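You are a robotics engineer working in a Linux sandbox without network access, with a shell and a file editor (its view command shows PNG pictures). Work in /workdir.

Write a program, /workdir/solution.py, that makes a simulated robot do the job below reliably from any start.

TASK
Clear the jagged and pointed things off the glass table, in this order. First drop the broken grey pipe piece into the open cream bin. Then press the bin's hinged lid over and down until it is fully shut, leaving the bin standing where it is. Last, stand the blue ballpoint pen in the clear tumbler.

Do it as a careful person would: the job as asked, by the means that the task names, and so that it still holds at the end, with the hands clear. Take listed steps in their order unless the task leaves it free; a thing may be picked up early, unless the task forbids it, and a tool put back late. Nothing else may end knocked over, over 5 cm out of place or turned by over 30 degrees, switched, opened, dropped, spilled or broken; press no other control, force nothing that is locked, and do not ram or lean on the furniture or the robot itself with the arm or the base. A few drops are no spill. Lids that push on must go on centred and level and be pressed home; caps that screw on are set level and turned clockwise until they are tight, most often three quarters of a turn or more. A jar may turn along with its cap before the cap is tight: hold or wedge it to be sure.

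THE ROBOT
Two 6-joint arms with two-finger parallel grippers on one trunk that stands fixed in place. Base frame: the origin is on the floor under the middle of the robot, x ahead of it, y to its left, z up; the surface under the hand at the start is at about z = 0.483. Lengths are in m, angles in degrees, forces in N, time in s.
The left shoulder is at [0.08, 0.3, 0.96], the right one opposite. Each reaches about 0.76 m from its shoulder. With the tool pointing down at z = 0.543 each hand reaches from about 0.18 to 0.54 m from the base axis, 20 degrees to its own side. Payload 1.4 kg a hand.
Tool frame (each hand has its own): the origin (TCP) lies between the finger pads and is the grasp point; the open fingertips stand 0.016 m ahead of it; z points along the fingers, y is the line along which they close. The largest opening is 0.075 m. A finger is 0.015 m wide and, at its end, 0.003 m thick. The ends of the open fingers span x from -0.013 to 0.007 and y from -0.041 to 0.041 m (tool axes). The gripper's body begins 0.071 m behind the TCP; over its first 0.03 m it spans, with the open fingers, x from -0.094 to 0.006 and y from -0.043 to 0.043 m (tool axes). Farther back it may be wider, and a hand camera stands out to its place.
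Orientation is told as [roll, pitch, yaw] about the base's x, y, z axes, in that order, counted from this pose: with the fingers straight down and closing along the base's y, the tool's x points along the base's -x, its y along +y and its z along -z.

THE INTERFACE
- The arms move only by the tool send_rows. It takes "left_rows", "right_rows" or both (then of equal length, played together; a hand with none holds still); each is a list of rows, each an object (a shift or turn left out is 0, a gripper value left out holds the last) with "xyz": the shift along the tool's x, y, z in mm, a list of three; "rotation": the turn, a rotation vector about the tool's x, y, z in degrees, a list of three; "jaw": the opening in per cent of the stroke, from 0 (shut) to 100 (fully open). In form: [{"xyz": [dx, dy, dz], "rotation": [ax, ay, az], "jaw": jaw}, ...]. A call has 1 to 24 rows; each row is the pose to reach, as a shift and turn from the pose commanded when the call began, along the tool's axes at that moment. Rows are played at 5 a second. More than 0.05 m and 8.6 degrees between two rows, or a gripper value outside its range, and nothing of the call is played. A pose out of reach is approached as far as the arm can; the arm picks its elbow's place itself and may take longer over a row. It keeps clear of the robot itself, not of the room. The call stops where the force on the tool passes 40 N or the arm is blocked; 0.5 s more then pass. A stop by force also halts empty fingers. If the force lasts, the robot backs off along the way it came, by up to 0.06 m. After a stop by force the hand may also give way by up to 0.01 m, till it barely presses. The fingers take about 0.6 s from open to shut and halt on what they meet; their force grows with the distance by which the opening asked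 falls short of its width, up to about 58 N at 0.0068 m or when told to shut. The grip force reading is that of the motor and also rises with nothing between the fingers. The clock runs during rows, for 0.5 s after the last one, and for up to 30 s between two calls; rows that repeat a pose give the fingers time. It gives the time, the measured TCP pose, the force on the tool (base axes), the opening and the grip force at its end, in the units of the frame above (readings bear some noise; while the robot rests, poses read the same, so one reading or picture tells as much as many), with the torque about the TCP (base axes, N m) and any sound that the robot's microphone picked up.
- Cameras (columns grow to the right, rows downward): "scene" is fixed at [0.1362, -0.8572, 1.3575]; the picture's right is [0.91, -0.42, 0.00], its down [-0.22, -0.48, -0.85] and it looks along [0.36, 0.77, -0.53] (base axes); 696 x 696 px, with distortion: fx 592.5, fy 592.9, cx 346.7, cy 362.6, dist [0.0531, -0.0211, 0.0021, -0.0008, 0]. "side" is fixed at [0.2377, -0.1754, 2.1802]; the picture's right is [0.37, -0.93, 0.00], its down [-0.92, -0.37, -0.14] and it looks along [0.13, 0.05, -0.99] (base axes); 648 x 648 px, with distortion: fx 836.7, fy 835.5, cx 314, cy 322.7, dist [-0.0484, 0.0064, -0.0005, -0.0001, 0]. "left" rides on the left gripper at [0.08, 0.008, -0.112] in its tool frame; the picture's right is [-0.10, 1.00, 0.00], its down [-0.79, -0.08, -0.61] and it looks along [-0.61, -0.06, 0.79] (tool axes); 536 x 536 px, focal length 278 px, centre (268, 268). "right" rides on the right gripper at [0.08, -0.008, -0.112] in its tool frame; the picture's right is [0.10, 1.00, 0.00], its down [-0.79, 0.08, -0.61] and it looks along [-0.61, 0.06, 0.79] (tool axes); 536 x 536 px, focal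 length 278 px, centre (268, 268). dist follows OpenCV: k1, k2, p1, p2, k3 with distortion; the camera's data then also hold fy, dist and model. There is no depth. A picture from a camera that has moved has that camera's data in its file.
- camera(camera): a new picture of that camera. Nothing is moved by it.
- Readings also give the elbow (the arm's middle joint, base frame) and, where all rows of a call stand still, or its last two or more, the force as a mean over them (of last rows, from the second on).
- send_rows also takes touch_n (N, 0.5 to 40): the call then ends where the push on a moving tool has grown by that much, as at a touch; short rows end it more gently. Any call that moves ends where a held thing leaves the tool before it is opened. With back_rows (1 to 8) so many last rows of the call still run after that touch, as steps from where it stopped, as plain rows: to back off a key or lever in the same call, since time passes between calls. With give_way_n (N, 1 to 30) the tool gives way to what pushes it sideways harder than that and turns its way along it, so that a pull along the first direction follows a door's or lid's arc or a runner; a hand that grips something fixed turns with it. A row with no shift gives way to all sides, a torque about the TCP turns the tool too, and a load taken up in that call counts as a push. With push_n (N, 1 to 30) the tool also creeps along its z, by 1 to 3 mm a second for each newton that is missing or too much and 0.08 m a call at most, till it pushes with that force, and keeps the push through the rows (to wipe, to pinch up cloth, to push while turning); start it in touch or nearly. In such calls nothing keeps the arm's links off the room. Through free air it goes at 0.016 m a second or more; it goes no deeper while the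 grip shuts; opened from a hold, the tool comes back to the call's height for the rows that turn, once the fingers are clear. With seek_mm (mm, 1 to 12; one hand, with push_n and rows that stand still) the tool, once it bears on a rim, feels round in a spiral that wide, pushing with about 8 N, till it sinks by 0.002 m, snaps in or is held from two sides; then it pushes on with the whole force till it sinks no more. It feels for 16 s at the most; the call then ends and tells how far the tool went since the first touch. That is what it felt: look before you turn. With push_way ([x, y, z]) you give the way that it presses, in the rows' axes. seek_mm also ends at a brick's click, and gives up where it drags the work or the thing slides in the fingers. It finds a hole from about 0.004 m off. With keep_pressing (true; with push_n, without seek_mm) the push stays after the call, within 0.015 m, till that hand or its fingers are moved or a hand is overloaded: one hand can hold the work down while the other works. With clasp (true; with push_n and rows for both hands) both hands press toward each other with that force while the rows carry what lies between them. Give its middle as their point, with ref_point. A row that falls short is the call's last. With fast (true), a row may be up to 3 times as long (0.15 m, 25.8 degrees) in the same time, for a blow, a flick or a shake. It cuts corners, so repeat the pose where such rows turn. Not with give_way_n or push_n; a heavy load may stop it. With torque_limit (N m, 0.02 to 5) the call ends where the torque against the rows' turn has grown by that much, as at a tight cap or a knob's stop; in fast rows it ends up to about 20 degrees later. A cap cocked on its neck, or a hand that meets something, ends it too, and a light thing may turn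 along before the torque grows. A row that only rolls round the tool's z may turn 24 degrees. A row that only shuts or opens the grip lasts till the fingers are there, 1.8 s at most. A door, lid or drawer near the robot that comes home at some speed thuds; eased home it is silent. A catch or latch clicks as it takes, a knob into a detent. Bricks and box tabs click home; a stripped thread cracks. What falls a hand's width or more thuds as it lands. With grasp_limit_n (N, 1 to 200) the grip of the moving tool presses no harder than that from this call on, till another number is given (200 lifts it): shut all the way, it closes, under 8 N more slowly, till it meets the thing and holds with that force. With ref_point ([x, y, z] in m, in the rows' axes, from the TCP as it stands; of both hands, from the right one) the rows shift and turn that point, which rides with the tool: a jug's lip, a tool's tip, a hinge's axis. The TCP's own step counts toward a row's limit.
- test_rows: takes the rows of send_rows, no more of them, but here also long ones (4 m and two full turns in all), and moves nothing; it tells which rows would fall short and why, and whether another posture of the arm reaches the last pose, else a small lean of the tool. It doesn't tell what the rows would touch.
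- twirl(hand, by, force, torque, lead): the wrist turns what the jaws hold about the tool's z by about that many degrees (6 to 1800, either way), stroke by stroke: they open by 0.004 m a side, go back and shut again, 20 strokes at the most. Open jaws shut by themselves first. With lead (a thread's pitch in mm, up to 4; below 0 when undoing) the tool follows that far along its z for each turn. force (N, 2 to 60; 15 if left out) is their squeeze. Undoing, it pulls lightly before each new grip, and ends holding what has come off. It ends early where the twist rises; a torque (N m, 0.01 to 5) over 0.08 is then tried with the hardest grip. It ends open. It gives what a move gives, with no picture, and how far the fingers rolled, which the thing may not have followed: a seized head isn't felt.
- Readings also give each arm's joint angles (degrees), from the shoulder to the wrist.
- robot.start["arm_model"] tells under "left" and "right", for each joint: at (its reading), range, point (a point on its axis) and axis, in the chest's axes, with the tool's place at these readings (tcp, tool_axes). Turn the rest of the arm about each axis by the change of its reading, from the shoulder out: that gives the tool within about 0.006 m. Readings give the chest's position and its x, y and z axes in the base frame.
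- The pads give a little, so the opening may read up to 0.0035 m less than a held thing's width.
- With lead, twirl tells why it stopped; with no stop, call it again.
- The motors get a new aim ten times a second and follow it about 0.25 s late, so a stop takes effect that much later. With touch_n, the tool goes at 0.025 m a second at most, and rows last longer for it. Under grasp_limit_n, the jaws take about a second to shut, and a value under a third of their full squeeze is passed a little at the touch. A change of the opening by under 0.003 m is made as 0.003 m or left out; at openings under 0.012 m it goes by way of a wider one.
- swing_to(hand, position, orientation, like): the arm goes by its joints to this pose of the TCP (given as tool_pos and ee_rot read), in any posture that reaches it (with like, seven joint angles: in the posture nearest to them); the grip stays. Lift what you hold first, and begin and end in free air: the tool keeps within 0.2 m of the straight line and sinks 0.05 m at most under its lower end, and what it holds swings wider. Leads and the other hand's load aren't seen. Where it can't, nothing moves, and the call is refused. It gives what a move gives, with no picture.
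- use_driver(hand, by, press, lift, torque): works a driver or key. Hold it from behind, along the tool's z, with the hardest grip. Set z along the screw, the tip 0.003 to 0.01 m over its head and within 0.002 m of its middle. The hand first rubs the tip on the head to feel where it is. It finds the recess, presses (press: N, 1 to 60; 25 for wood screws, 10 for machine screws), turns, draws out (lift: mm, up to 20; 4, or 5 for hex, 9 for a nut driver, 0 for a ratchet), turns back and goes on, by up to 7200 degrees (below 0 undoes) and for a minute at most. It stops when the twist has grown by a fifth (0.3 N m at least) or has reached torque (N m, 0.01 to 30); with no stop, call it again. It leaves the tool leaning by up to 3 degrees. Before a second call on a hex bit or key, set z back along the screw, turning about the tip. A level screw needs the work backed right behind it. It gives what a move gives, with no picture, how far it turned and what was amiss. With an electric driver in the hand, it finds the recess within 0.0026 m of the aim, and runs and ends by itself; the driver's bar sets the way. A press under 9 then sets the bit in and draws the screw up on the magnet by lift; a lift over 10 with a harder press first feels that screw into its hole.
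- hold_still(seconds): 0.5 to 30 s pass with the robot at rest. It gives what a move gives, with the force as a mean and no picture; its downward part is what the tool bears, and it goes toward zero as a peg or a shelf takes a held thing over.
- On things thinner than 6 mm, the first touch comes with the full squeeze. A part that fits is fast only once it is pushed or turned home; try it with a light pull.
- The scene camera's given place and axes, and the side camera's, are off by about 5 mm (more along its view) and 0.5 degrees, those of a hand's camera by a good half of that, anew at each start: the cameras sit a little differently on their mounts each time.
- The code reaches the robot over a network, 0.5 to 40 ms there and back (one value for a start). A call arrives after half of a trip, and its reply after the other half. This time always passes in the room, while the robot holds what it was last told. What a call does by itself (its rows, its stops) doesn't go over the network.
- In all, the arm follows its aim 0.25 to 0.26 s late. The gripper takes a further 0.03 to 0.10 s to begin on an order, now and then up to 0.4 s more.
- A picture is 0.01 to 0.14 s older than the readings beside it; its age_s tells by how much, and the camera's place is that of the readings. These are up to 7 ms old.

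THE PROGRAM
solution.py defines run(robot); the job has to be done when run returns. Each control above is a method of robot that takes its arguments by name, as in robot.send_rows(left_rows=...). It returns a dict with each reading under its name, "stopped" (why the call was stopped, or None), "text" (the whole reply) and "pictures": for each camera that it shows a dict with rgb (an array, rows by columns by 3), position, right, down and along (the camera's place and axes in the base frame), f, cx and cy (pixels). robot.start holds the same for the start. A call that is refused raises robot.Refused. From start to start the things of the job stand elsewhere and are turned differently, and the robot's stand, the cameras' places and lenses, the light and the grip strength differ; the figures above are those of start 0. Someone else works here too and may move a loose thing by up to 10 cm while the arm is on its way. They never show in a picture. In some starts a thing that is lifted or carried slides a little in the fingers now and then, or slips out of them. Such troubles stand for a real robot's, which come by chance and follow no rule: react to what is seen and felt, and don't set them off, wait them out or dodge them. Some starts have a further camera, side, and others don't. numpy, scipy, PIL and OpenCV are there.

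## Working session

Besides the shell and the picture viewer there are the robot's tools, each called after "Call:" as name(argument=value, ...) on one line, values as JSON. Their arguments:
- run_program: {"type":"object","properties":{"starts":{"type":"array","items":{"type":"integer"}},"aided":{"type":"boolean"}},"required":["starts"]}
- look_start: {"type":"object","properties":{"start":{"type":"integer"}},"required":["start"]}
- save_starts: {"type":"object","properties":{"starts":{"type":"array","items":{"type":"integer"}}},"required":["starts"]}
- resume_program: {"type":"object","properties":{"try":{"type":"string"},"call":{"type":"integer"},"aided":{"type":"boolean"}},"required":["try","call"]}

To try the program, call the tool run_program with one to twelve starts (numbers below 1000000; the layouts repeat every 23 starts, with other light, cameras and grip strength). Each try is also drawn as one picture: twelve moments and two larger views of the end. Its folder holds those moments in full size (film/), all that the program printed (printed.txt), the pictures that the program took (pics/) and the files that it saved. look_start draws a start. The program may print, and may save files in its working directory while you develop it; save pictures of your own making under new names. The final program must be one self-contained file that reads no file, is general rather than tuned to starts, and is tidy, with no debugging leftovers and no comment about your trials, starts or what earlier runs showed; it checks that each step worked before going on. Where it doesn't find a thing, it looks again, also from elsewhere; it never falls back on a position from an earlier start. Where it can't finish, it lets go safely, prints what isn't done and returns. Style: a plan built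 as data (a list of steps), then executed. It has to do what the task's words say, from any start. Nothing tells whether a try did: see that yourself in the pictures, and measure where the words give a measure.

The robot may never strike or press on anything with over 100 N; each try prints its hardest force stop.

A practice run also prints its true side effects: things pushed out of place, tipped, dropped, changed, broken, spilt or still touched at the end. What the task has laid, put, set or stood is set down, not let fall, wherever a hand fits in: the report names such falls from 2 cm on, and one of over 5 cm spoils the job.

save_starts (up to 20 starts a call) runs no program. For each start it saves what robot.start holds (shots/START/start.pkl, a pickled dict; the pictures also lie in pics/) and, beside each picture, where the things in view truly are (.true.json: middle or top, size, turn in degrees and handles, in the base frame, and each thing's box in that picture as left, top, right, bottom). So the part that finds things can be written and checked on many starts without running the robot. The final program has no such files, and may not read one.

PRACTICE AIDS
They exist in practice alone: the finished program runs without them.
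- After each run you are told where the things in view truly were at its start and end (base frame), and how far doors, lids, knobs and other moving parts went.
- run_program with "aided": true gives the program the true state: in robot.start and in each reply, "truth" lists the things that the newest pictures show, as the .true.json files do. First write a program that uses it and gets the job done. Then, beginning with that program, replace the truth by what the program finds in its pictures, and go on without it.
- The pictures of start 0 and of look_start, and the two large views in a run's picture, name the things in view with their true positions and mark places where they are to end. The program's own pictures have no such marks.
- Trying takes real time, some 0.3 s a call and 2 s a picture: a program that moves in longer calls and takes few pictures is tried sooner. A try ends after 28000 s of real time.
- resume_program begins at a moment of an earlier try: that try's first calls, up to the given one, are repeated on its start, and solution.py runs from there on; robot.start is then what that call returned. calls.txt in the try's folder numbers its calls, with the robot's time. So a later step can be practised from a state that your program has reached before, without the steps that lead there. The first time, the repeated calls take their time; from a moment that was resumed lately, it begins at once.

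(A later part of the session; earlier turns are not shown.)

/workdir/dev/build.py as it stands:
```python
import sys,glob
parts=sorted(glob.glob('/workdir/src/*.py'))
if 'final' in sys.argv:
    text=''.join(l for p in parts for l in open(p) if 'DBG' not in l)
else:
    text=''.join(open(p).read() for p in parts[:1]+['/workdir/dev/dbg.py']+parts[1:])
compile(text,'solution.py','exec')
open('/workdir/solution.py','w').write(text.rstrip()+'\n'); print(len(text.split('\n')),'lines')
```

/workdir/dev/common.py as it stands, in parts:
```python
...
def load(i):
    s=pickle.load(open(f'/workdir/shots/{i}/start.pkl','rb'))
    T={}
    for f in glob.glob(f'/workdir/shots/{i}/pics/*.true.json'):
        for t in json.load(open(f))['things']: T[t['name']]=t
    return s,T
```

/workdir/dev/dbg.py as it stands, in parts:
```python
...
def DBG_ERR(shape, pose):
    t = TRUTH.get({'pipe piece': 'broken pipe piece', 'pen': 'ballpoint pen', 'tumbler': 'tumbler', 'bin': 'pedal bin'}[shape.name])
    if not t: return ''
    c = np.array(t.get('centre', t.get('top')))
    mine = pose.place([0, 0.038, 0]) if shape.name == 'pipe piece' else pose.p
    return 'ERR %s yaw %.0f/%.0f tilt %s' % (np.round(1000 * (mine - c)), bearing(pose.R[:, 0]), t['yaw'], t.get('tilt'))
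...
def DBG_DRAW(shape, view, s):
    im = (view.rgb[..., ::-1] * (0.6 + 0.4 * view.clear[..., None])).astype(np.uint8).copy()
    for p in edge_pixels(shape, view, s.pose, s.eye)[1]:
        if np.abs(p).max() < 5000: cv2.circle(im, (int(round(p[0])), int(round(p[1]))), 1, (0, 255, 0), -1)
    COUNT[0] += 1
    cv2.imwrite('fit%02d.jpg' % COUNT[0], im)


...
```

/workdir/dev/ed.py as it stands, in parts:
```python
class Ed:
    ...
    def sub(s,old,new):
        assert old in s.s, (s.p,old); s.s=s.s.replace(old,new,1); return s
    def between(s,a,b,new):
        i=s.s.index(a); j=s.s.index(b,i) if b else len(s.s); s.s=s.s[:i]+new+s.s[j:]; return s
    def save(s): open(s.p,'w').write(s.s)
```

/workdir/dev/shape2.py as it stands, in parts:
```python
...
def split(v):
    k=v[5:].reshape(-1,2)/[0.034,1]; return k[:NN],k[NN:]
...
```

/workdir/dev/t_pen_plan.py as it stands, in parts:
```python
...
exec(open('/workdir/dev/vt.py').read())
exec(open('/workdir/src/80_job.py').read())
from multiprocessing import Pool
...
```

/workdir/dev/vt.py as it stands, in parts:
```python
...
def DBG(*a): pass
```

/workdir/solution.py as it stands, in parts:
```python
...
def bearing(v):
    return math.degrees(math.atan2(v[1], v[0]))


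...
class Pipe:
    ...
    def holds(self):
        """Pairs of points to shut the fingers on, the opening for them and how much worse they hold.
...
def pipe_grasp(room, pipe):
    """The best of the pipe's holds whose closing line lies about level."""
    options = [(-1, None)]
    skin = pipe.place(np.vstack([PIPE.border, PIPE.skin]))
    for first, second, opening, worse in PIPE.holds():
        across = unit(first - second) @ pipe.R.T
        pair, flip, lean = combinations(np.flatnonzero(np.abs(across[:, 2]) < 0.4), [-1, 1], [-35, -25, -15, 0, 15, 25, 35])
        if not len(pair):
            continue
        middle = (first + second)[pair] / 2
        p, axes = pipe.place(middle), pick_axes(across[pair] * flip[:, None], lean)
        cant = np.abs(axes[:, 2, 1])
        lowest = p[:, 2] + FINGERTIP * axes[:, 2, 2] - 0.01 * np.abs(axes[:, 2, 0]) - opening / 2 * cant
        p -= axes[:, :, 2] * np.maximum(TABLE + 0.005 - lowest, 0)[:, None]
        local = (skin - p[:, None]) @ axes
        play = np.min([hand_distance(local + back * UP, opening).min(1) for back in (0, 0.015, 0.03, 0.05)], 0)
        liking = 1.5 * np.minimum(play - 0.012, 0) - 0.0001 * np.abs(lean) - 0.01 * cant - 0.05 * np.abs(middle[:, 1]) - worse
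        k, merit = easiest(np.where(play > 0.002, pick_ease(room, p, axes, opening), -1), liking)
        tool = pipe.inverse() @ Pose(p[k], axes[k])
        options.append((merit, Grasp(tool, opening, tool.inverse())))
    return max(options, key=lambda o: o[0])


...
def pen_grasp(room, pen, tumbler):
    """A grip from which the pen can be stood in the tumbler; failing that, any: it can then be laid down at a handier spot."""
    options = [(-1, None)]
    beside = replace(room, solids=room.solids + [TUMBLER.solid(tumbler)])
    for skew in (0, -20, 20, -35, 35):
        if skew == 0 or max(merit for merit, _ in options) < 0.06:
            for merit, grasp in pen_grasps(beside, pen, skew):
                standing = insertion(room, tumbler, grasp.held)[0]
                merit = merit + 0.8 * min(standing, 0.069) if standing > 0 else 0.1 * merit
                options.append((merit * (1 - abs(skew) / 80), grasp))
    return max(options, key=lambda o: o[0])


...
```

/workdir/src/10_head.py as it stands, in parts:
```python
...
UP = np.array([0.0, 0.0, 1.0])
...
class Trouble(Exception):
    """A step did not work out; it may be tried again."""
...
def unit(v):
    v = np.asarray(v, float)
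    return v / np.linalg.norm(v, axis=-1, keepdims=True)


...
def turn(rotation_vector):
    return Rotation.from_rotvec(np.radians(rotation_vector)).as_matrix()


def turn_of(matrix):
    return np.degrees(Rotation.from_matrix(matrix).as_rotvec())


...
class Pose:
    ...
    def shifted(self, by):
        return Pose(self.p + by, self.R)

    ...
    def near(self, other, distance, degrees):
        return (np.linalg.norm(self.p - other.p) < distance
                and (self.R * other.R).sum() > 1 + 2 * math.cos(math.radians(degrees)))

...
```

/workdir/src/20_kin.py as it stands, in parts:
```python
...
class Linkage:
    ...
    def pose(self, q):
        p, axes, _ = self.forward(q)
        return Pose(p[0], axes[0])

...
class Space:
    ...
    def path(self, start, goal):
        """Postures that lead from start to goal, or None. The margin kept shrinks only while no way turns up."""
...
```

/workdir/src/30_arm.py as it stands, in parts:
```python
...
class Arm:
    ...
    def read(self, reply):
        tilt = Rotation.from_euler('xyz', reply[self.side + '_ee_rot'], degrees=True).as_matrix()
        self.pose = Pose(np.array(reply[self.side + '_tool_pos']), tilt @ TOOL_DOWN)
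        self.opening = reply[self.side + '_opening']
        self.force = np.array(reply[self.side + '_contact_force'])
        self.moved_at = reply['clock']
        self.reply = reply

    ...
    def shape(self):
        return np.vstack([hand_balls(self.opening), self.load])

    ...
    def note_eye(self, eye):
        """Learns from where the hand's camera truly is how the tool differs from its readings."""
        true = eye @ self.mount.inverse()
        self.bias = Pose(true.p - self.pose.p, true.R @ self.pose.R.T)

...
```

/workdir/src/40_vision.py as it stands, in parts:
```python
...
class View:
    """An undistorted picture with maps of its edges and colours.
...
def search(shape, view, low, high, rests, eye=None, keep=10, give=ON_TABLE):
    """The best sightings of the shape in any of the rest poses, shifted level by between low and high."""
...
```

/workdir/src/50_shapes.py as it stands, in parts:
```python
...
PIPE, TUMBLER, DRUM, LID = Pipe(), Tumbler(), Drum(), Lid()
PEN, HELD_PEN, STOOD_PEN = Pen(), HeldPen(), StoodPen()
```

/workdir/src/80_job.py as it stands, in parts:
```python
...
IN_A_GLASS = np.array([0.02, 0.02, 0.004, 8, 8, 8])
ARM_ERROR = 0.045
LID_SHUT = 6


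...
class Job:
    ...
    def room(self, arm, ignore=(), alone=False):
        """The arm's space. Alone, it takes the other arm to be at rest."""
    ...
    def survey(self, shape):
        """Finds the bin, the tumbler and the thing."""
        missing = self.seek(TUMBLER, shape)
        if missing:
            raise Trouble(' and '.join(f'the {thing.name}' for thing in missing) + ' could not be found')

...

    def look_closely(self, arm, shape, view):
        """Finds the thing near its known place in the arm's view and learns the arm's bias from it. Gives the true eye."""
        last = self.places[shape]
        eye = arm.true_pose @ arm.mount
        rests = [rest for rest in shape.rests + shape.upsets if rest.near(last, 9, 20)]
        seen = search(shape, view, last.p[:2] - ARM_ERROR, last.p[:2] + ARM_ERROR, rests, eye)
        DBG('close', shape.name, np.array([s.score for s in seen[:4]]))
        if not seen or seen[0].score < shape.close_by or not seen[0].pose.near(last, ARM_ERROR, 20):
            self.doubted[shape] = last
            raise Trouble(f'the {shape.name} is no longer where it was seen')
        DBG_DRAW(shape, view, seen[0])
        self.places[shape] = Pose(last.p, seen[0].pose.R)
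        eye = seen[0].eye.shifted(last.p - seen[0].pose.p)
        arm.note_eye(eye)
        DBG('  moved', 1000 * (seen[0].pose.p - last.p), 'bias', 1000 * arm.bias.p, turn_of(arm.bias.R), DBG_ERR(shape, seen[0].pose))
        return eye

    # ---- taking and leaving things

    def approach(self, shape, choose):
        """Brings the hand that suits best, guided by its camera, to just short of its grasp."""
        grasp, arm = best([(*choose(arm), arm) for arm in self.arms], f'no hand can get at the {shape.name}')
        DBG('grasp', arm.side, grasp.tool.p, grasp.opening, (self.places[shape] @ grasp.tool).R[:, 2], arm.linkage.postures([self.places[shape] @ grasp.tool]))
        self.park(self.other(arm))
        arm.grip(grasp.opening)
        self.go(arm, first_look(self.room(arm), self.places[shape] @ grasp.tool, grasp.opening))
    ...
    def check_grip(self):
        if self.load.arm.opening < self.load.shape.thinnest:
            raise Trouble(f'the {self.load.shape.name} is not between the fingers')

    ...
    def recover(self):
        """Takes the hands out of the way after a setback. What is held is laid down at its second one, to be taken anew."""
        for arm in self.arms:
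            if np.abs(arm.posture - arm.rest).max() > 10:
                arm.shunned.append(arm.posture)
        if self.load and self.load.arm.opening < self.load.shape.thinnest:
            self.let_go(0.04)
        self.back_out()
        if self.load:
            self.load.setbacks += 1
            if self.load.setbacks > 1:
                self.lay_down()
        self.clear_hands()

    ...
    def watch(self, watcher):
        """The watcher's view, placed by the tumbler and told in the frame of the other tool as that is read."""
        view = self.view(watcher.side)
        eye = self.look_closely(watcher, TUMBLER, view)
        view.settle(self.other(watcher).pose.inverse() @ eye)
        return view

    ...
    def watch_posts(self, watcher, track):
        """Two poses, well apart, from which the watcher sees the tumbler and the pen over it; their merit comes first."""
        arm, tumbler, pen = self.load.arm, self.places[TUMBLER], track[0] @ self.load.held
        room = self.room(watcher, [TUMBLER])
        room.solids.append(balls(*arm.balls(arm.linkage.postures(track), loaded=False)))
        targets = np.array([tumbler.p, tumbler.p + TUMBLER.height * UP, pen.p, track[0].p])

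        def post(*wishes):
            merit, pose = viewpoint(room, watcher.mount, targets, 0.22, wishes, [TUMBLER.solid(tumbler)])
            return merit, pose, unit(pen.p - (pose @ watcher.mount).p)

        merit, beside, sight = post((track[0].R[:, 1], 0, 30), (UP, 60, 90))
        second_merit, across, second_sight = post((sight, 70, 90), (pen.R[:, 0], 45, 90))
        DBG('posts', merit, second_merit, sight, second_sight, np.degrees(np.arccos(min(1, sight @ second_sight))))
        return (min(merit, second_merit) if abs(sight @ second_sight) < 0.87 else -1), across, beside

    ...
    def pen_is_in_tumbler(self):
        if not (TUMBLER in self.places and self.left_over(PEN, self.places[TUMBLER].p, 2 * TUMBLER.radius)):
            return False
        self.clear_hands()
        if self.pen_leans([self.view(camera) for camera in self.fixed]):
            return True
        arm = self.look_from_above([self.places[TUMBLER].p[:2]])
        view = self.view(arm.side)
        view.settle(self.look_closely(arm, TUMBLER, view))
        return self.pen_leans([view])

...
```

View /workdir/dev/m1.jpg

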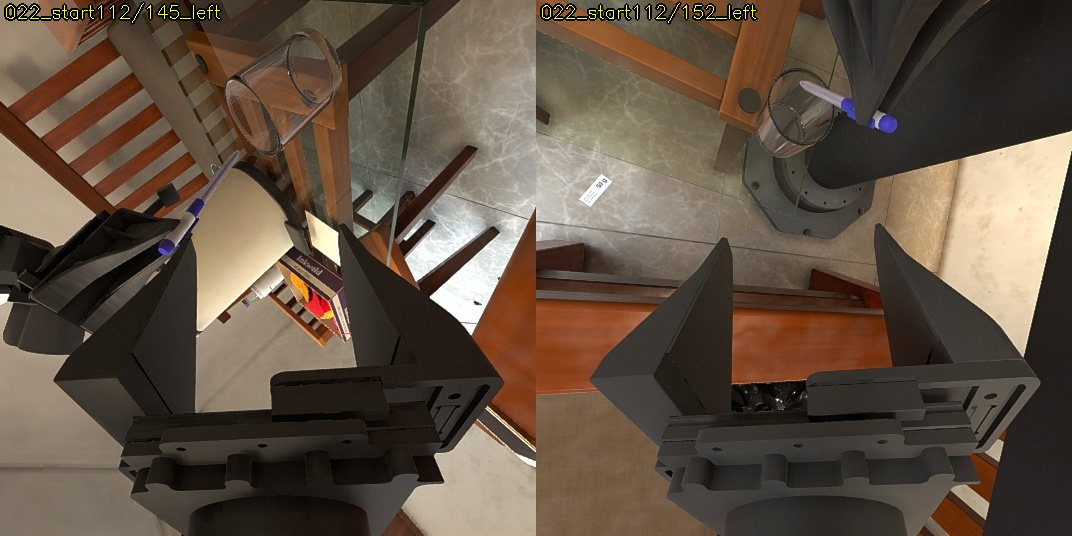

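```bash
cd /workdir && cat > dev/e.py <<'EOF'
import sys; sys.path.insert(0,'/workdir/dev')
from ed import Ed
Ed('80_job.py').between("    def look_closely(self", "    # ---- taking and leaving things", '''    def look_closely(self, arm, shape, view):
        """Finds the thing near its known place in the arm's view and learns the arm's bias from it. Gives the true eye.

        On a shallow line of sight no shift along the table makes up for a tilt of the camera, so tilts are tried too.
        """
        last = self.places[shape]
        eye = arm.true_pose @ arm.mount
        sight = unit(last.p - eye.p)
        eyes = [Pose(eye.p, turn(nod * unit(np.cross(UP, sight))) @ eye.R) for nod in (NODS if sight[2] > -0.6 else [0])]
        rests = [rest for rest in shape.rests + shape.upsets if rest.near(last, 9, 20)]
        sightings = [s for eye in eyes for s in search(shape, view, last.p[:2] - ARM_ERROR, last.p[:2] + ARM_ERROR, rests, eye)]
        seen = max(sightings, key=lambda s: s.score, default=None)
        DBG('close', shape.name, len(eyes), np.sort([s.score for s in sightings])[::-1][:4])
        if not seen or seen.score < shape.close_by or not seen.pose.near(last, ARM_ERROR, 20):
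            self.doubted[shape] = last
            raise Trouble(f'the {shape.name} is no longer where it was seen')
        DBG_DRAW(shape, view, seen)
        self.places[shape] = Pose(last.p, seen.pose.R)
        eye = seen.eye.shifted(last.p - seen.pose.p)
        arm.note_eye(eye)
        DBG('  moved', 1000 * (seen.pose.p - last.p), 'bias', 1000 * arm.bias.p, turn_of(arm.bias.R), DBG_ERR(shape, seen.pose))
        return eye

''').sub("ARM_ERROR = 0.045\n","ARM_ERROR = 0.045\nNODS = (-8, -4, 0, 4, 8)\n"
).sub("room = self.room(watcher, [TUMBLER])\n","room = self.room(watcher, [TUMBLER], alone=True)\n"
).sub("""        if self.load:
            return
        self.survey(PIPE)""","""        if self.load:
            return self.check_grip()
        self.survey(PIPE)""").sub("""        if self.load:
            return
        self.survey(PEN)""","""        if self.load:
            return self.check_grip()
        self.survey(PEN)""").save()
EOF
cat dev/ed.py; python dev/e.py && grep -n "taking and leaving" src/80_job.py; cat dev/vt.py
```

```text
class Ed:
    def __init__(s,p): s.p='/workdir/src/'+p; s.s=open(s.p).read()
    def sub(s,old,new):
        assert old in s.s, (s.p,old); s.s=s.s.replace(old,new,1); return s
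    def between(s,a,b,new):
        i=s.s.index(a); j=s.s.index(b,i) if b else len(s.s); s.s=s.s[:i]+new+s.s[j:]; return s
    def save(s): open(s.p,'w').write(s.s)
186:    # ---- taking and leaving things
import sys; sys.path.insert(0,'/workdir/dev')
from common import *; from mont import mont
import time
exec(''.join(open('/workdir/'+f).read() for f in ['src/10_head.py','dev/dbg.py','src/20_kin.py','src/30_arm.py','src/40_vision.py','src/50_shapes.py','src/60_bin.py','src/70_plans.py']))
np.set_printoptions(precision=3,suppress=True,linewidth=200)
def true_pose(name,T):
    if name=='pipe':
        t=T['broken pipe piece']; R=turn(t['yaw']*UP); return Pose(np.array([*t['centre'][:2],0.504])-R[:,1]*0.038,R)
    if name=='pen':
        t=T['ballpoint pen']; return Pose(np.array([*t['centre'][:2],0.4877]),turn(t['yaw']*UP))
    if name=='tum':
        t=T['tumbler']; return Pose(np.array([*t.get('top',t.get('centre'))[:2],TABLE]),np.eye(3))
    if name=='bin':
        t=T['pedal bin']; return Pose(np.array([*t['centre'][:2],TABLE]),turn((t['yaw']-90)*UP))
SH={'pipe':PIPE,'pen':PEN,'tum':TUMBLER,'bin':DRUM}
def draw(shape,view,s,sz=250,others=(),g=0.8):
    _,u,_=edge_pixels(shape,view,s.pose,s.eye); allu=np.vstack([u]+[edge_pixels(shape,view,o.pose,o.eye)[1] for o in others])
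    lo,hi=np.maximum(allu.min(0),0),np.minimum(allu.max(0),view.size); c=(lo+hi)/2; h=max(hi-lo)/2+8; kk=sz/2/h
    M=np.array([[kk,0,sz/2-kk*c[0]],[0,kk,sz/2-kk*c[1]]])
    im=cv2.warpAffine(view.rgb[...,::-1]*(0.6+0.4*view.clear[...,None]).astype('f'),M,(sz,sz),flags=cv2.INTER_CUBIC).astype(float)
    im=(255*np.clip(im/max(np.percentile(im,95),1),0,1)**g).astype(np.uint8).copy()
    for p in u: cv2.circle(im,tuple(int(round(a)) for a in M@np.r_[p,1]),1,(255,0,0),-1)
    for o in others:
        for p in edge_pixels(shape,view,o.pose,o.eye)[1]: cv2.circle(im,tuple(int(round(a)) for a in M@np.r_[p,1]),1,(0,0,255),-1)
    return im
def dyaw(a,b): return (bearing(a.R[:,0])-bearing(b.R[:,0])+180)%360-180

class Fake:
    def __init__(s,st): s.start=st
def DBG2(*a): pass
def DBG(*a): pass
```

```bash
cd /workdir && cat > dev/t_nod.py <<'EOF'
exec(open('/workdir/dev/vt.py').read())
import json,PIL.Image
f='/workdir/runs/022_start112/pics/145_left'
pic=json.load(open(f+'.json')); pic=pic.get('camera',pic) if isinstance(pic.get('camera'),dict) else pic
print(pic)
pic['rgb']=np.array(PIL.Image.open(f+'.png').convert('RGB'))
view=View(pic,(0.008,3.5)); last=Pose(np.array([0.256,0.105,0.483]),np.eye(3)); eye=view.eye
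sight=unit(last.p-eye.p); print(sight)
for nod in (-8,-4,0,4,8):
    t=time.time()
    s=search(TUMBLER,view,last.p[:2]-0.045,last.p[:2]+0.045,TUMBLER.rests,Pose(eye.p,turn(nod*unit(np.cross(UP,sight)))@eye.R))
    print(nod,np.array([a.score for a in s[:3]]),1000*(s[0].pose.p-last.p),1000*(s[0].eye.p-eye.p),turn_of(s[0].eye.R@eye.R.T),round(time.time()-t,2))
EOF
OMP_NUM_THREADS=1 python dev/t_nod.py
```

```text
{'position': [0.1247, 0.3448, 0.7157], 'right': [0.2782, 0.5357, -0.7973], 'down': [0.5831, 0.5653, 0.5833], 'along': [0.7632, -0.6272, -0.1552], 'f': 278.2, 'cx': 268.0, 'cy': 268.0, 'age_s': 0.069}
[ 0.366 -0.668 -0.648]
-8 [ 0.227 -0.053 -0.054] [ -2.113 -26.847   0.   ] [-0.202 -0.081 11.776] [-4.028 -6.158 -0.215] 0.14
-4 [0.273 0.026 0.01 ] [-22.541  21.952   0.   ] [-0.191 -0.05   5.076] [-1.789 -3.796 -0.157] 0.07
0 [0.156 0.063 0.043] [-27.455  18.503   0.   ] [-0.193  0.678  9.089] [-2.531 -1.002  0.09 ] 0.07
4 [0.523 0.379 0.078] [ -4.931 -24.936   0.   ] [-0.13  -0.258  1.961] [ 5.778 -1.477 -0.223] 0.07
8 [0.738 0.243 0.193] [-6.578 -6.944  0.   ] [ -0.728   0.434 -16.58 ] [ 5.274 -4.67  -0.42 ] 0.07
```

```bash
cd /workdir && cat > dev/e.py <<'EOF'
import sys; sys.path.insert(0,'/workdir/dev')
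from ed import Ed
Ed('80_job.py').between("    def look_closely(self", "        rests = [rest for rest in shape.rests + shape.upsets if rest.near", '''    def look_closely(self, arm, shape, view, tilts=(0,)):
        """Finds the thing near its known place in the arm's view and learns the arm's bias from it. Gives the true eye.

        From afar the camera's own tilt counts for much, so the search begins anew from each of the tilts.
        """
        last = self.places[shape]
        eyes = [arm.true_pose @ arm.mount @ Pose(np.zeros(3), turn([a, b, 0])) for a, b in itertools.product(tilts, tilts)]
''').sub("NODS = (-8, -4, 0, 4, 8)\n","CAMERA_TILTS = (-7, 0, 7)\n"
).sub("eye = self.look_closely(watcher, TUMBLER, view)","eye = self.look_closely(watcher, TUMBLER, view, CAMERA_TILTS)"
).sub("self.look_closely(arm, TUMBLER, view))","self.look_closely(arm, TUMBLER, view, CAMERA_TILTS))").save()
EOF
python dev/e.py; cat >> dev/t_nod.py <<'EOF'
for a,b in itertools.product((-7,0,7),(-7,0,7)):
    s=search(TUMBLER,view,last.p[:2]-0.045,last.p[:2]+0.045,TUMBLER.rests,eye@Pose(np.zeros(3),turn([a,b,0])))
    print(a,b,np.array([a.score for a in s[:3]]),1000*(s[0].pose.p-last.p),1000*(s[0].eye.p-eye.p),turn_of(s[0].eye.R@eye.R.T))
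EOF
OMP_NUM_THREADS=1 python dev/t_nod.py | tail -9; grep -h -A1 'close tumbler' runs/0{19,20,21,22}_*/log.txt | grep -v '^--' | paste - - | sed 's/ERR.*//' | awk '{print}' | sed 's/close tumbler//' | sort -k1,2 | head -20
```

```text
-7 -7 [0.212 0.126 0.028] [  0.462 -25.918   0.   ] [ 0.244 -0.105 10.708] [-4.126 -6.329  0.171]
-7 0 [0.243 0.145 0.064] [-19.987  23.371   0.   ] [0.384 0.426 4.589] [-1.882 -3.759  0.436]
-7 7 [0.621 0.543 0.371] [  0.256 -11.195   0.   ] [ 1.017 -0.097 -8.329] [ 5.57  -2.966  0.812]
0 -7 [ 0.158  0.113 -0.057] [-33.259 -19.071   0.   ] [-0.301  0.36   1.171] [-6.531 -1.542 -0.142]
0 0 [0.156 0.063 0.043] [-27.455  18.503   0.   ] [-0.193  0.678  9.089] [-2.531 -1.002  0.09 ]
0 7 [0.738 0.572 0.116] [-4.413 -6.447  0.   ] [ -0.143   0.037 -16.461] [ 5.349 -4.714 -0.102]
7 -7 [ 0.018  0.018 -0.001] [27.233 -7.304  0.   ] [-0.825 -0.197  0.825] [-4.676  2.233 -0.782]
7 0 [0.593 0.106 0.055] [-10.155 -16.421   0.   ] [-0.764 -0.732 -7.953] [ 5.295 -2.449 -0.953]
7 7 [ 0.177  0.076 -0.015] [-22.703  -2.504   0.   ] [-0.443  0.192 -5.801] [ 4.624  4.047 -0.288]
 [ 0.401  0.181 -0.032 -0.044]	  moved [-7.757  4.637  0.   ] bias [ 4.252 -4.276 -7.133] [0.676 0.862 0.054] 
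 [ 0.47   0.297  0.022 -0.002]	  moved [-9.658 16.962  0.   ] bias [  9.349 -17.069  -5.895] [-0.675  1.091 -0.147] 
 [ 0.522 -0.009 -0.036 -0.055]	  moved [ 9.514 -7.171 -0.   ] bias [-8.363  6.625 -3.269] [ 0.433 -3.629  0.21 ] 
 [ 0.523 -0.02  -0.042 -0.052]	  moved [ 7.771 -9.796 -0.   ] bias [-6.817  9.251 -5.833] [ 0.287 -3.192  0.186] 
 [ 0.529 -0.022 -0.032 -0.053]	  moved [-0.254 16.465  0.   ] bias [  0.711 -18.517  -8.755] [1.461 0.337 0.278] 
 [ 0.53  -0.053 -0.072 -0.091]	  moved [-25.475 -11.579   0.   ] bias [ 23.63    7.302 -16.359] [-2.584  1.298 -0.22 ] 
 [ 0.532  0.057 -0.072 -0.078]	  moved [-1.978 17.349  0.   ] bias [  1.721 -19.426  -9.105] [1.667 0.538 0.07 ] 
 [ 0.533  0.076  0.024 -0.104]	  moved [ 1.099 -1.839  0.   ] bias [ 0.307 -0.397 -2.771] [-1.263 -1.239 -0.037] 
 [ 0.536  0.532 -0.059]	  moved [5.322 7.715 0.   ] bias [-5.64  -8.751 -7.976] [ 1.456 -0.25  -0.097] 
 [ 0.539  0.131 -0.035 -0.073]	  moved [ 8.122 -7.152 -0.   ] bias [-7.558  6.576 -4.503] [ 0.622 -3.394  0.282] 
 [ 0.547  0.019  0.014 -0.044]	  moved [-19.303   3.286   0.   ] bias [19.935 -2.624 -3.091] [-1.401  2.476 -0.346] 
 [ 0.559  0.361  0.015 -0.004]	  moved [-38.048  18.105   0.   ] bias [ 32.305 -19.856  -6.782] [-0.493  3.495 -0.117] 
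 [ 0.559  0.527  0.003 -0.022]	  moved [1.728 1.623 0.   ] bias [ 0.218 -2.758 -2.599] [-0.619 -1.708  0.142] 
 [ 0.563  0.556 -0.087 -0.125]	  moved [-13.351 -19.633   0.   ] bias [ 13.941  19.575 -15.464] [-1.985  0.86  -0.017] 
 [ 0.566  0.227 -0.111 -0.176]	  moved [ 9.605 -0.34   0.   ] bias [-10.909   0.158 -12.716] [ 0.263 -0.487 -0.083] 
 [ 0.568  0.564 -0.004 -0.017]	  moved [5.365 7.526 0.   ] bias [-5.752 -8.888 -8.552] [ 1.518 -0.091 -0.013] 
 [ 0.572  0.066  0.064 -0.027]	  moved [ 0.073 15.933  0.   ] bias [  0.32  -18.06   -8.877] [1.371 0.2   0.243] 
 [ 0.579  0.05  -0.012]	  moved [ -6.791 -20.021   0.   ] bias [  2.529  16.618 -13.999] [-1.676  2.367 -0.272] 
 [ 0.589  0.358 -0.031 -0.043]	  moved [-13.693 -11.764   0.   ] bias [15.536 12.847 -8.822] [-0.544 -1.003 -0.405] 
 [ 0.589  0.447  0.055 -0.024]	  moved [-0.491 -4.807  0.   ] bias [  0.143   4.189 -11.406] [-2.452 -2.344 -0.076] 
```

```bash
cd /workdir && python dev/build.py && python - <<'EOF'
s=open('solution.py').read()
s=s.replace("for skew in (0, -20, 20, -35, 35):\n        if skew == 0 or","for skew in (-35, 35) if int(pen.p[0] * 1000) % 2 else (-20, 20):\n        if True or")
s=s.replace("for first, second, opening, worse in PIPE.holds():","for first, second, opening, worse in list(PIPE.holds())[2 + int(abs(bearing(pipe.R[:, 0])) > 90):][:1]:")
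open('solution.py','w').write(s)
EOF
grep -n "int(pen.p\|list(PIPE.holds" solution.py
```

```text
1793 lines
1112:    for first, second, opening, worse in list(PIPE.holds())[2 + int(abs(bearing(pipe.R[:, 0])) > 90):][:1]:
1221:    for skew in (-35, 35) if int(pen.p[0] * 1000) % 2 else (-20, 20):
```

Call:
run_program(starts=[112,100,101,102,105,109], aided=true)

```text
start 112: the program ran to its end; ended at 195 s after 97 calls; force stops 0; side effects: none; picture: runs/023_start112/film.png
truly, at the start (base frame, m): broken pipe piece middle [0.288, -0.144, 0.51], turned 72.0 degrees; pedal bin lid middle [0.567, -0.333, 0.957], turned to 94.0 degrees (shut 0.0, open 94.0); ballpoint pen middle [0.439, -0.016, 0.488], turned -7.0 degrees; tumbler top [0.246, 0.096, 0.495], turned 69.0 degrees; mobile phone middle [0.564, 0.383, 0.584], turned 160.0 degrees; phone side key middle [0.587, 0.343, 0.584], slid to -0.0 (shut 0.0, open 0.001); pedal bin middle [0.571, -0.185, 0.656], turned 179.0 degrees
truly, at the end (base frame, m): pedal bin lid middle [0.571, -0.184, 0.846], turned to -0.0 degrees (shut 0.0, open 94.0); ballpoint pen middle [0.241, 0.106, 0.551], turned -62.0 degrees; tumbler top [0.246, 0.096, 0.495], turned 69.0 degrees
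truly, parts that move: pedal bin lid turns from 0 (shut) to 94 (open) degrees: 94 at the start, -0 to 94 on the way, -0 at the end; phone side key slides from 0 (shut) to 1 (open) mm: -0 at the start, -0 to -0 on the way, -0 at the end; pedal turns from 0 (shut) to 6 (open) degrees: -0 at the start, -0 to -0 on the way, -0 at the end
The job is done.

start 100: the program ran to its end; ended at 192 s after 98 calls; force stops 0; side effects: none; picture: runs/023_start100/film.png
truly, at the start (base frame, m): broken pipe piece middle [0.287, -0.087, 0.51], turned 135.0 degrees; pedal bin lid middle [0.55, -0.428, 0.957], turned to 94.0 degrees (shut 0.0, open 94.0); ballpoint pen middle [0.477, -0.044, 0.488], turned -59.0 degrees; tumbler top [0.331, 0.091, 0.495], turned 134.0 degrees; mobile phone middle [0.564, 0.333, 0.584], turned 160.0 degrees; pedal bin middle [0.55, -0.28, 0.656], turned 180.0 degrees; tumbler middle [0.331, 0.091, 0.529], turned 134.0 degrees; pedal middle [0.55, -0.13, 0.522], turned to -0.0 degrees (shut 0.0, open 6.0)
truly, at the end (base frame, m): pedal bin lid middle [0.55, -0.279, 0.846], turned to -0.0 degrees (shut 0.0, open 94.0); ballpoint pen middle [0.32, 0.092, 0.552], turned 23.0 degrees; tumbler top [0.331, 0.091, 0.495], turned 134.0 degrees; plastic bag middle [0.184, 0.47, 0.412]
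truly, parts that move: pedal bin lid turns from 0 (shut) to 94 (open) degrees: 94 at the start, -0 to 94 on the way, -0 at the end; pedal turns from 0 (shut) to 6 (open) degrees: -0 at the start, -0 to -0 on the way, -0 at the end
The job is done.

start 101: the program ran to its end; ended at 231 s after 119 calls; force stops 0; side effects: none; picture: runs/023_start101/film.png
truly, at the start (base frame, m): broken pipe piece middle [0.329, -0.123, 0.51], turned 96.0 degrees; pedal bin lid middle [0.55, -0.378, 0.957], turned to 94.0 degrees (shut 0.0, open 94.0); ballpoint pen middle [0.437, 0.046, 0.488], turned -93.0 degrees; tumbler top [0.36, 0.008, 0.495], turned -89.0 degrees; mobile phone middle [0.564, 0.383, 0.584], turned 160.0 degrees; phone side key middle [0.587, 0.343, 0.584], slid to -0.0 (shut 0.0, open 0.001); pedal bin middle [0.55, -0.23, 0.656], turned 180.0 degrees
truly, at the end (base frame, m): pedal bin lid middle [0.55, -0.229, 0.846], turned to -0.0 degrees (shut 0.0, open 94.0); ballpoint pen middle [0.366, -0.001, 0.551], turned 116.0 degrees; tumbler top [0.36, 0.008, 0.495], turned -89.0 degrees; plastic bag middle [0.184, 0.52, 0.412]; mobile phone middle [0.564, 0.383, 0.584], turned 160.0 degrees
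truly, parts that move: pedal bin lid turns from 0 (shut) to 94 (open) degrees: 94 at the start, -0 to 94 on the way, -0 at the end; phone side key slides from 0 (shut) to 1 (open) mm: -0 at the start, -0 to -0 on the way, -0 at the end; pedal turns from 0 (shut) to 6 (open) degrees: -0 at the start, -0 to -0 on the way, -0 at the end
take_pen: the pen is not between the fingers
The job is done.

start 102: the program ran to its end; ended at 187 s after 98 calls; force stops 0; side effects: none; picture: runs/023_start102/film.png
truly, at the start (base frame, m): broken pipe piece middle [0.262, -0.206, 0.51], turned 133.0 degrees; pedal bin lid middle [0.55, -0.378, 0.957], turned to 94.0 degrees (shut 0.0, open 94.0); ballpoint pen middle [0.413, -0.023, 0.488], turned 33.0 degrees; tumbler top [0.273, 0.077, 0.495], turned -171.0 degrees; mobile phone middle [0.564, 0.383, 0.584], turned 160.0 degrees; pedal bin middle [0.55, -0.23, 0.656], turned 180.0 degrees
truly, at the end (base frame, m): pedal bin lid middle [0.55, -0.229, 0.846], turned to -0.0 degrees (shut 0.0, open 94.0); ballpoint pen middle [0.272, 0.089, 0.552], turned -62.0 degrees; tumbler top [0.273, 0.077, 0.495], turned -171.0 degrees
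truly, parts that move: pedal bin lid turns from 0 (shut) to 94 (open) degrees: 94 at the start, -0 to 94 on the way, -0 at the end; pedal turns from 0 (shut) to 6 (open) degrees: -0 at the start, -0 to -0 on the way, -0 at the end
The job is done.

start 105: the program ran to its end; ended at 198 s after 98 calls; force stops 0; side effects: none; picture: runs/023_start105/film.png
truly, at the start (base frame, m): broken pipe piece middle [0.277, -0.24, 0.51], turned 171.0 degrees; bin top [0.557, -0.233, 0.507], turned 169.0 degrees; pedal bin lid middle [0.528, -0.378, 0.957], turned to 94.0 degrees (shut 0.0, open 94.0); ballpoint pen middle [0.372, 0.012, 0.488], turned -124.0 degrees; tumbler top [0.258, 0.014, 0.495], turned -161.0 degrees; mobile phone middle [0.564, 0.383, 0.584], turned 160.0 degrees; phone side key middle [0.587, 0.343, 0.584], slid to -0.0 (shut 0.0, open 0.001); pedal bin middle [0.557, -0.233, 0.656], turned 169.0 degrees
truly, at the end (base frame, m): pedal bin lid middle [0.557, -0.232, 0.846], turned to -0.0 degrees (shut 0.0, open 94.0); ballpoint pen middle [0.255, 0.004, 0.551], turned 80.0 degrees; tumbler top [0.258, 0.014, 0.495], turned -161.0 degrees; plastic bag middle [0.184, 0.52, 0.412]; mobile phone middle [0.564, 0.383, 0.584], turned 160.0 degrees
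truly, parts that move: pedal bin lid turns from 0 (shut) to 94 (open) degrees: 94 at the start, -0 to 94 on the way, -0 at the end; phone side key slides from 0 (shut) to 1 (open) mm: -0 at the start, -0 to -0 on the way, -0 at the end; pedal turns from 0 (shut) to 6 (open) degrees: -0 at the start, -0 to -0 on the way, -0 at the end
The job is done.

start 109: the program ran to its end; ended at 181 s after 97 calls; force stops 0; side effects: none; picture: runs/023_start109/film.png
truly, at the start (base frame, m): broken pipe piece middle [0.425, -0.05, 0.51], turned -86.0 degrees; pedal bin lid middle [0.55, -0.378, 0.957], turned to 94.0 degrees (shut 0.0, open 94.0); ballpoint pen middle [0.453, 0.123, 0.488], turned -121.0 degrees; tumbler top [0.321, 0.137, 0.495], turned 139.0 degrees; mobile phone middle [0.564, 0.383, 0.584], turned 160.0 degrees; pedal bin middle [0.55, -0.23, 0.656], turned 180.0 degrees; tumbler middle [0.321, 0.137, 0.529], turned 139.0 degrees
truly, at the end (base frame, m): pedal bin lid middle [0.55, -0.229, 0.846], turned to -0.0 degrees (shut 0.0, open 94.0); ballpoint pen middle [0.313, 0.126, 0.553], turned -113.0 degrees; tumbler top [0.321, 0.138, 0.495], turned 139.0 degrees
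truly, parts that move: pedal bin lid turns from 0 (shut) to 94 (open) degrees: 94 at the start, -0 to 94 on the way, -0 at the end; pedal turns from 0 (shut) to 6 (open) degrees: -0 at the start, -0 to -0 on the way, -0 at the end
The job is done.
```

```bash
cd /workdir && for d in runs/023_*; do echo $d; grep -E '^(grasp|snap|TROUBLE)' $d/log.txt | sed 's/ \[\[.*//' | cut -c1-150; grep -o 'thud[^]]*' $d/log.txt; done; grep -n -B14 'TROUBLE' runs/023_start101/log.txt | cut -c1-200
```

```text
runs/023_start100
grasp right [-0.006 -0.009  0.033] 0.075 [ 0.  0. -1.]
snap right [('broken', [0.287, -0.087, 0.51], 135.0, 0), ('ballpo', [0.477, -0.044, 0.488], -59.0, 7)]
snap right [('broken', [0.285, -0.088, 0.567], 135.0, 0), ('ballpo', [0.477, -0.044, 0.488], -59.0, 7)]
snap right [('broken', [0.554, -0.261, 0.914], -80.0, 16), ('ballpo', [0.477, -0.044, 0.488], -59.0, 7)]
snap right [('broken', [0.563, -0.346, 0.536], 77.0, 139), ('ballpo', [0.477, -0.044, 0.488], -59.0, 7)]
grasp left [-0.053  0.002  0.011] 0.034 [ 0.177 -0.505 -0.845]
snap left [('broken', [0.562, -0.353, 0.535], 77.0, 153), ('ballpo', [0.477, -0.045, 0.488], -60.0, 7)]
snap left [('broken', [0.562, -0.353, 0.535], 77.0, 153), ('ballpo', [0.464, -0.059, 0.546], -82.0, 4)]
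thud'
thud'
runs/023_start101
grasp right [-0.012 -0.009  0.032] 0.075 [ 0.  0. -1.]
snap right [('broken', [0.329, -0.123, 0.51], 96.0, 0), ('ballpo', [0.437, 0.046, 0.488], -93.0, 7)]
snap right [('broken', [0.33, -0.121, 0.566], 93.0, 1), ('ballpo', [0.437, 0.046, 0.488], -93.0, 7)]
snap right [('broken', [0.559, -0.231, 0.911], -81.0, 17), ('ballpo', [0.437, 0.046, 0.488], -93.0, 7)]
snap right [('broken', [0.573, -0.177, 0.54], 44.0, 100), ('ballpo', [0.437, 0.046, 0.488], -93.0, 7)]
grasp left [-0.05   0.001  0.012] 0.034 [-0.067 -0.315 -0.947]
snap left [('broken', [0.56, -0.192, 0.535], 41.0, 153), ('ballpo', [0.483, 0.086, 0.488], -96.0, 8)]
TROUBLE take_pen the pen is not between the fingers
grasp left [-0.047 -0.001  0.013] 0.037 [ 0.069 -0.054 -0.996]
snap left [('broken', [0.56, -0.192, 0.535], 41.0, 153), ('ballpo', [0.447, 0.102, 0.489], -147.0, 117)]
snap left [('broken', [0.56, -0.192, 0.535], 41.0, 153), ('ballpo', [0.457, 0.087, 0.536], -124.0, 110)]
thud'
thud'
runs/023_start102
grasp right [-0.006 -0.009  0.033] 0.075 [ 0.292 -0.306 -0.906]
snap right [('broken', [0.262, -0.206, 0.51], 133.0, 0), ('ballpo', [0.413, -0.023, 0.488], 33.0, 7)]
snap right [('broken', [0.261, -0.205, 0.566], 131.0, 1), ('ballpo', [0.413, -0.023, 0.488], 33.0, 7)]
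snap right [('broken', [0.559, -0.227, 0.896], -106.0, 24), ('ballpo', [0.413, -0.023, 0.488], 33.0, 7)]
snap right [('broken', [0.555, -0.302, 0.535], 71.0, 150), ('ballpo', [0.413, -0.023, 0.488], 33.0, 7)]
grasp right [-0.052 -0.002  0.011] 0.034 [ 0.315  0.426 -0.848]
snap right [('ballpo', [0.416, -0.023, 0.488], 38.0, 7)]
snap right [('ballpo', [0.411, -0.01, 0.548], 53.0, 4)]
thud'
thud'
runs/023_start105
grasp right [-0.012 -0.009  0.032] 0.075 [ 0.256 -0.039 -0.966]
snap right [('broken', [0.277, -0.24, 0.51], 171.0, 0), ('ballpo', [0.372, 0.012, 0.488], -124.0, 7)]
snap right [('broken', [0.274, -0.24, 0.567], 171.0, 0), ('ballpo', [0.372, 0.012, 0.488], -124.0, 7)]
snap right [('broken', [0.565, -0.231, 0.898], -103.0, 6), ('ballpo', [0.372, 0.012, 0.488], -124.0, 7)]
snap right [('broken', [0.503, -0.213, 0.572], -92.0, 70), ('ballpo', [0.372, 0.012, 0.488], -124.0, 7)]
grasp left [-0.049 -0.001  0.013] 0.034 [-0.068 -0.267 -0.961]
snap left [('broken', [0.509, -0.209, 0.569], -93.0, 64), ('ballpo', [0.375, 0.011, 0.488], -125.0, 7)]
snap left [('broken', [0.509, -0.209, 0.569], -93.0, 64), ('ballpo', [0.392, -0.002, 0.546], -104.0, 6)]
thud'
thud'
runs/023_start109
grasp right [ 0.    -0.005  0.001] 0.075 [ 0.572  0.04  -0.819]
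snap right [('broken', [0.425, -0.049, 0.51], -86.0, 0), ('ballpo', [0.453, 0.123, 0.488], -121.0, 7)]
snap right [('broken', [0.421, -0.05, 0.563], -86.0, 1), ('ballpo', [0.453, 0.123, 0.488], -121.0, 7)]
snap right [('broken', [0.553, -0.23, 0.905], -150.0, 28), ('ballpo', [0.453, 0.123, 0.488], -121.0, 7)]
snap right [('broken', [0.497, -0.194, 0.536], -48.0, 133), ('ballpo', [0.453, 0.123, 0.488], -121.0, 7)]
grasp left [ 0.045 -0.002  0.012] 0.034 [ 0.314  0.258 -0.913]
snap left [('broken', [0.496, -0.194, 0.536], -48.0, 134), ('ballpo', [0.455, 0.122, 0.488], -118.0, 7)]
snap left [('broken', [0.496, -0.194, 0.536], -48.0, 134), ('ballpo', [0.473, 0.113, 0.545], -141.0, 9)]
thud'
thud'
runs/023_start112
grasp right [0.    0.002 0.002] 0.075 [ 0.246 -0.079 -0.966]
snap right [('broken', [0.288, -0.143, 0.51], 73.0, 0), ('ballpo', [0.439, -0.016, 0.488], -7.0, 7)]
snap right [('broken', [0.285, -0.143, 0.567], 74.0, 1), ('ballpo', [0.439, -0.016, 0.488], -7.0, 7)]
snap right [('broken', [0.564, -0.189, 0.915], -167.0, 38), ('ballpo', [0.439, -0.016, 0.488], -7.0, 7)]
snap right [('broken', [0.615, -0.221, 0.535], -51.0, 149), ('ballpo', [0.439, -0.016, 0.488], -7.0, 7)]
grasp right [-0.052 -0.002  0.011] 0.034 [ 0.519  0.108 -0.848]
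snap right [('ballpo', [0.441, -0.005, 0.488], 3.0, 7)]
snap right [('ballpo', [0.438, 0.002, 0.544], 14.0, 1)]
thud'
thud'
81-  moved [-5.441 -6.446 -0.   ] bias [ 4.613  8.005 -6.936] [ 1.016 -0.263  0.057] ERR [-4. -6. -0.] yaw -97/-93 tilt 7
82-play left 3 p [0.444 0.1   0.544] err [3.4 1.1 4.2] [-0.  -0.5 -0. ] F [-4.2  3.5  3. ] o 0.0343 None ([], 119.1)
83-reach elbow 52 [-0.9  0.4 -0.7] [-0.2 -0.  -0.4]
84-close pen 1 [0.851 0.441 0.394 0.387]
85-  moved [34.004 29.183 -0.   ] bias [-35.387 -27.242  -4.475] [1.316 0.048 0.063] ERR [ -5. -11.  -1.] yaw -101/-97 tilt 44
86-play left 5 p [0.483 0.125 0.518] err [ 1.2 -0.8  3.4] [-0.  -0.4  0.1] F [-9.7  2.1  7.3] o 0.0343 None ([], 120.9)
87-reach elbow 25 [-2.2 -1.9 -0.8] [0.  0.2 0.1]
88-play left 2 p [0.484 0.123 0.511] err [ 3.6 -0.1  4.5] [-0.1 -0.7 -0.1] F [-7.7  2.1  5.3] o 0.0343 None ([], 121.8)
89-play left 8 p [0.488 0.121 0.5  ] err [ 7.1 -1.4 -6.4] [-0.1 -0.9  0. ] F [-5.   2.2  6.2] o 0.0343 None ([], 124.0)
90-beyond [-0.376 -6.106 -0.   ]
91-play left 2 p [0.491 0.121 0.498] err [ 2.8 -0.1 -1.6] [-0.1 -1.7 -0. ] F [-0.1 -0.9  3.1] o 0.0185 None ([], 129.7)
92-play left 8 p [0.484 0.123 0.496] err [-3.6  1.7 -3.6] [ 0.2 -0.3 -0. ] F [ 8.1 -2.9 -2.3] o 0.0182 None ([], 131.8)
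93-snap left [('broken', [0.56, -0.192, 0.535], 41.0, 153), ('ballpo', [0.483, 0.086, 0.488], -96.0, 8)]
94-play left 2 p [0.49  0.121 0.5  ] err [ 1.6 -0.9  0.4] [-0.1 -1.  -0.1] F [ 6.6 -2.4 -1.1] o 0.0 None ([], 132.9)
95:TROUBLE take_pen the pen is not between the fingers
```

```bash
cd /workdir && python - <<'EOF'
import re,glob,numpy as np
J=[]
for f in sorted(glob.glob('runs/01[5-9]*/log.txt')+glob.glob('runs/02*/log.txt')):
    prev=None;name=None
    for l in open(f):
        if l.startswith('grasp') or l.startswith('====='): prev=None
        if l.startswith('close'): name=l.split()[1]
        m=re.search(r'^  moved .* bias \[([^]]*)\]',l)
        if m and name!='tumbler':
            b=np.array(m.group(1).split(),float)
            if prev is not None: J.append((np.linalg.norm(b-prev),name,f,b-prev))
            prev=b
J.sort(key=lambda j:-j[0]); print(len(J))
for j in J[:12]: print(round(j[0]),*j[1:])
print(np.percentile([j[0] for j in J],[50,90,97]))
EOF
```

```text
232
53 pen runs/023_start101/log.txt [-40.    -35.247   2.461]
25 pen runs/015_start10/log.txt [20.27  12.279 -9.38 ]
23 pen runs/015_start11/log.txt [ 13.962 -17.38   -3.388]
19 pen runs/015_start11/log.txt [ 15.088 -10.313  -5.443]
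14 pen runs/016_start16/log.txt [ 9.654  9.506 -2.515]
12 pen runs/019_start11/log.txt [10.54  -4.791 -3.658]
8 pipe runs/021_start8/log.txt [3.716 6.409 1.673]
7 pen runs/022_start103/log.txt [ 7.317 -0.553 -0.779]
7 pen runs/015_start11/log.txt [ 4.827 -2.906 -4.434]
7 pipe runs/023_start109/log.txt [-6.099 -3.59   0.76 ]
7 pen runs/021_start7/log.txt [-5.599 -0.165  4.31 ]
7 pen runs/021_start7/log.txt [ 2.233 -6.496  1.273]
[2.10240602 4.62222826 7.39420906]
```

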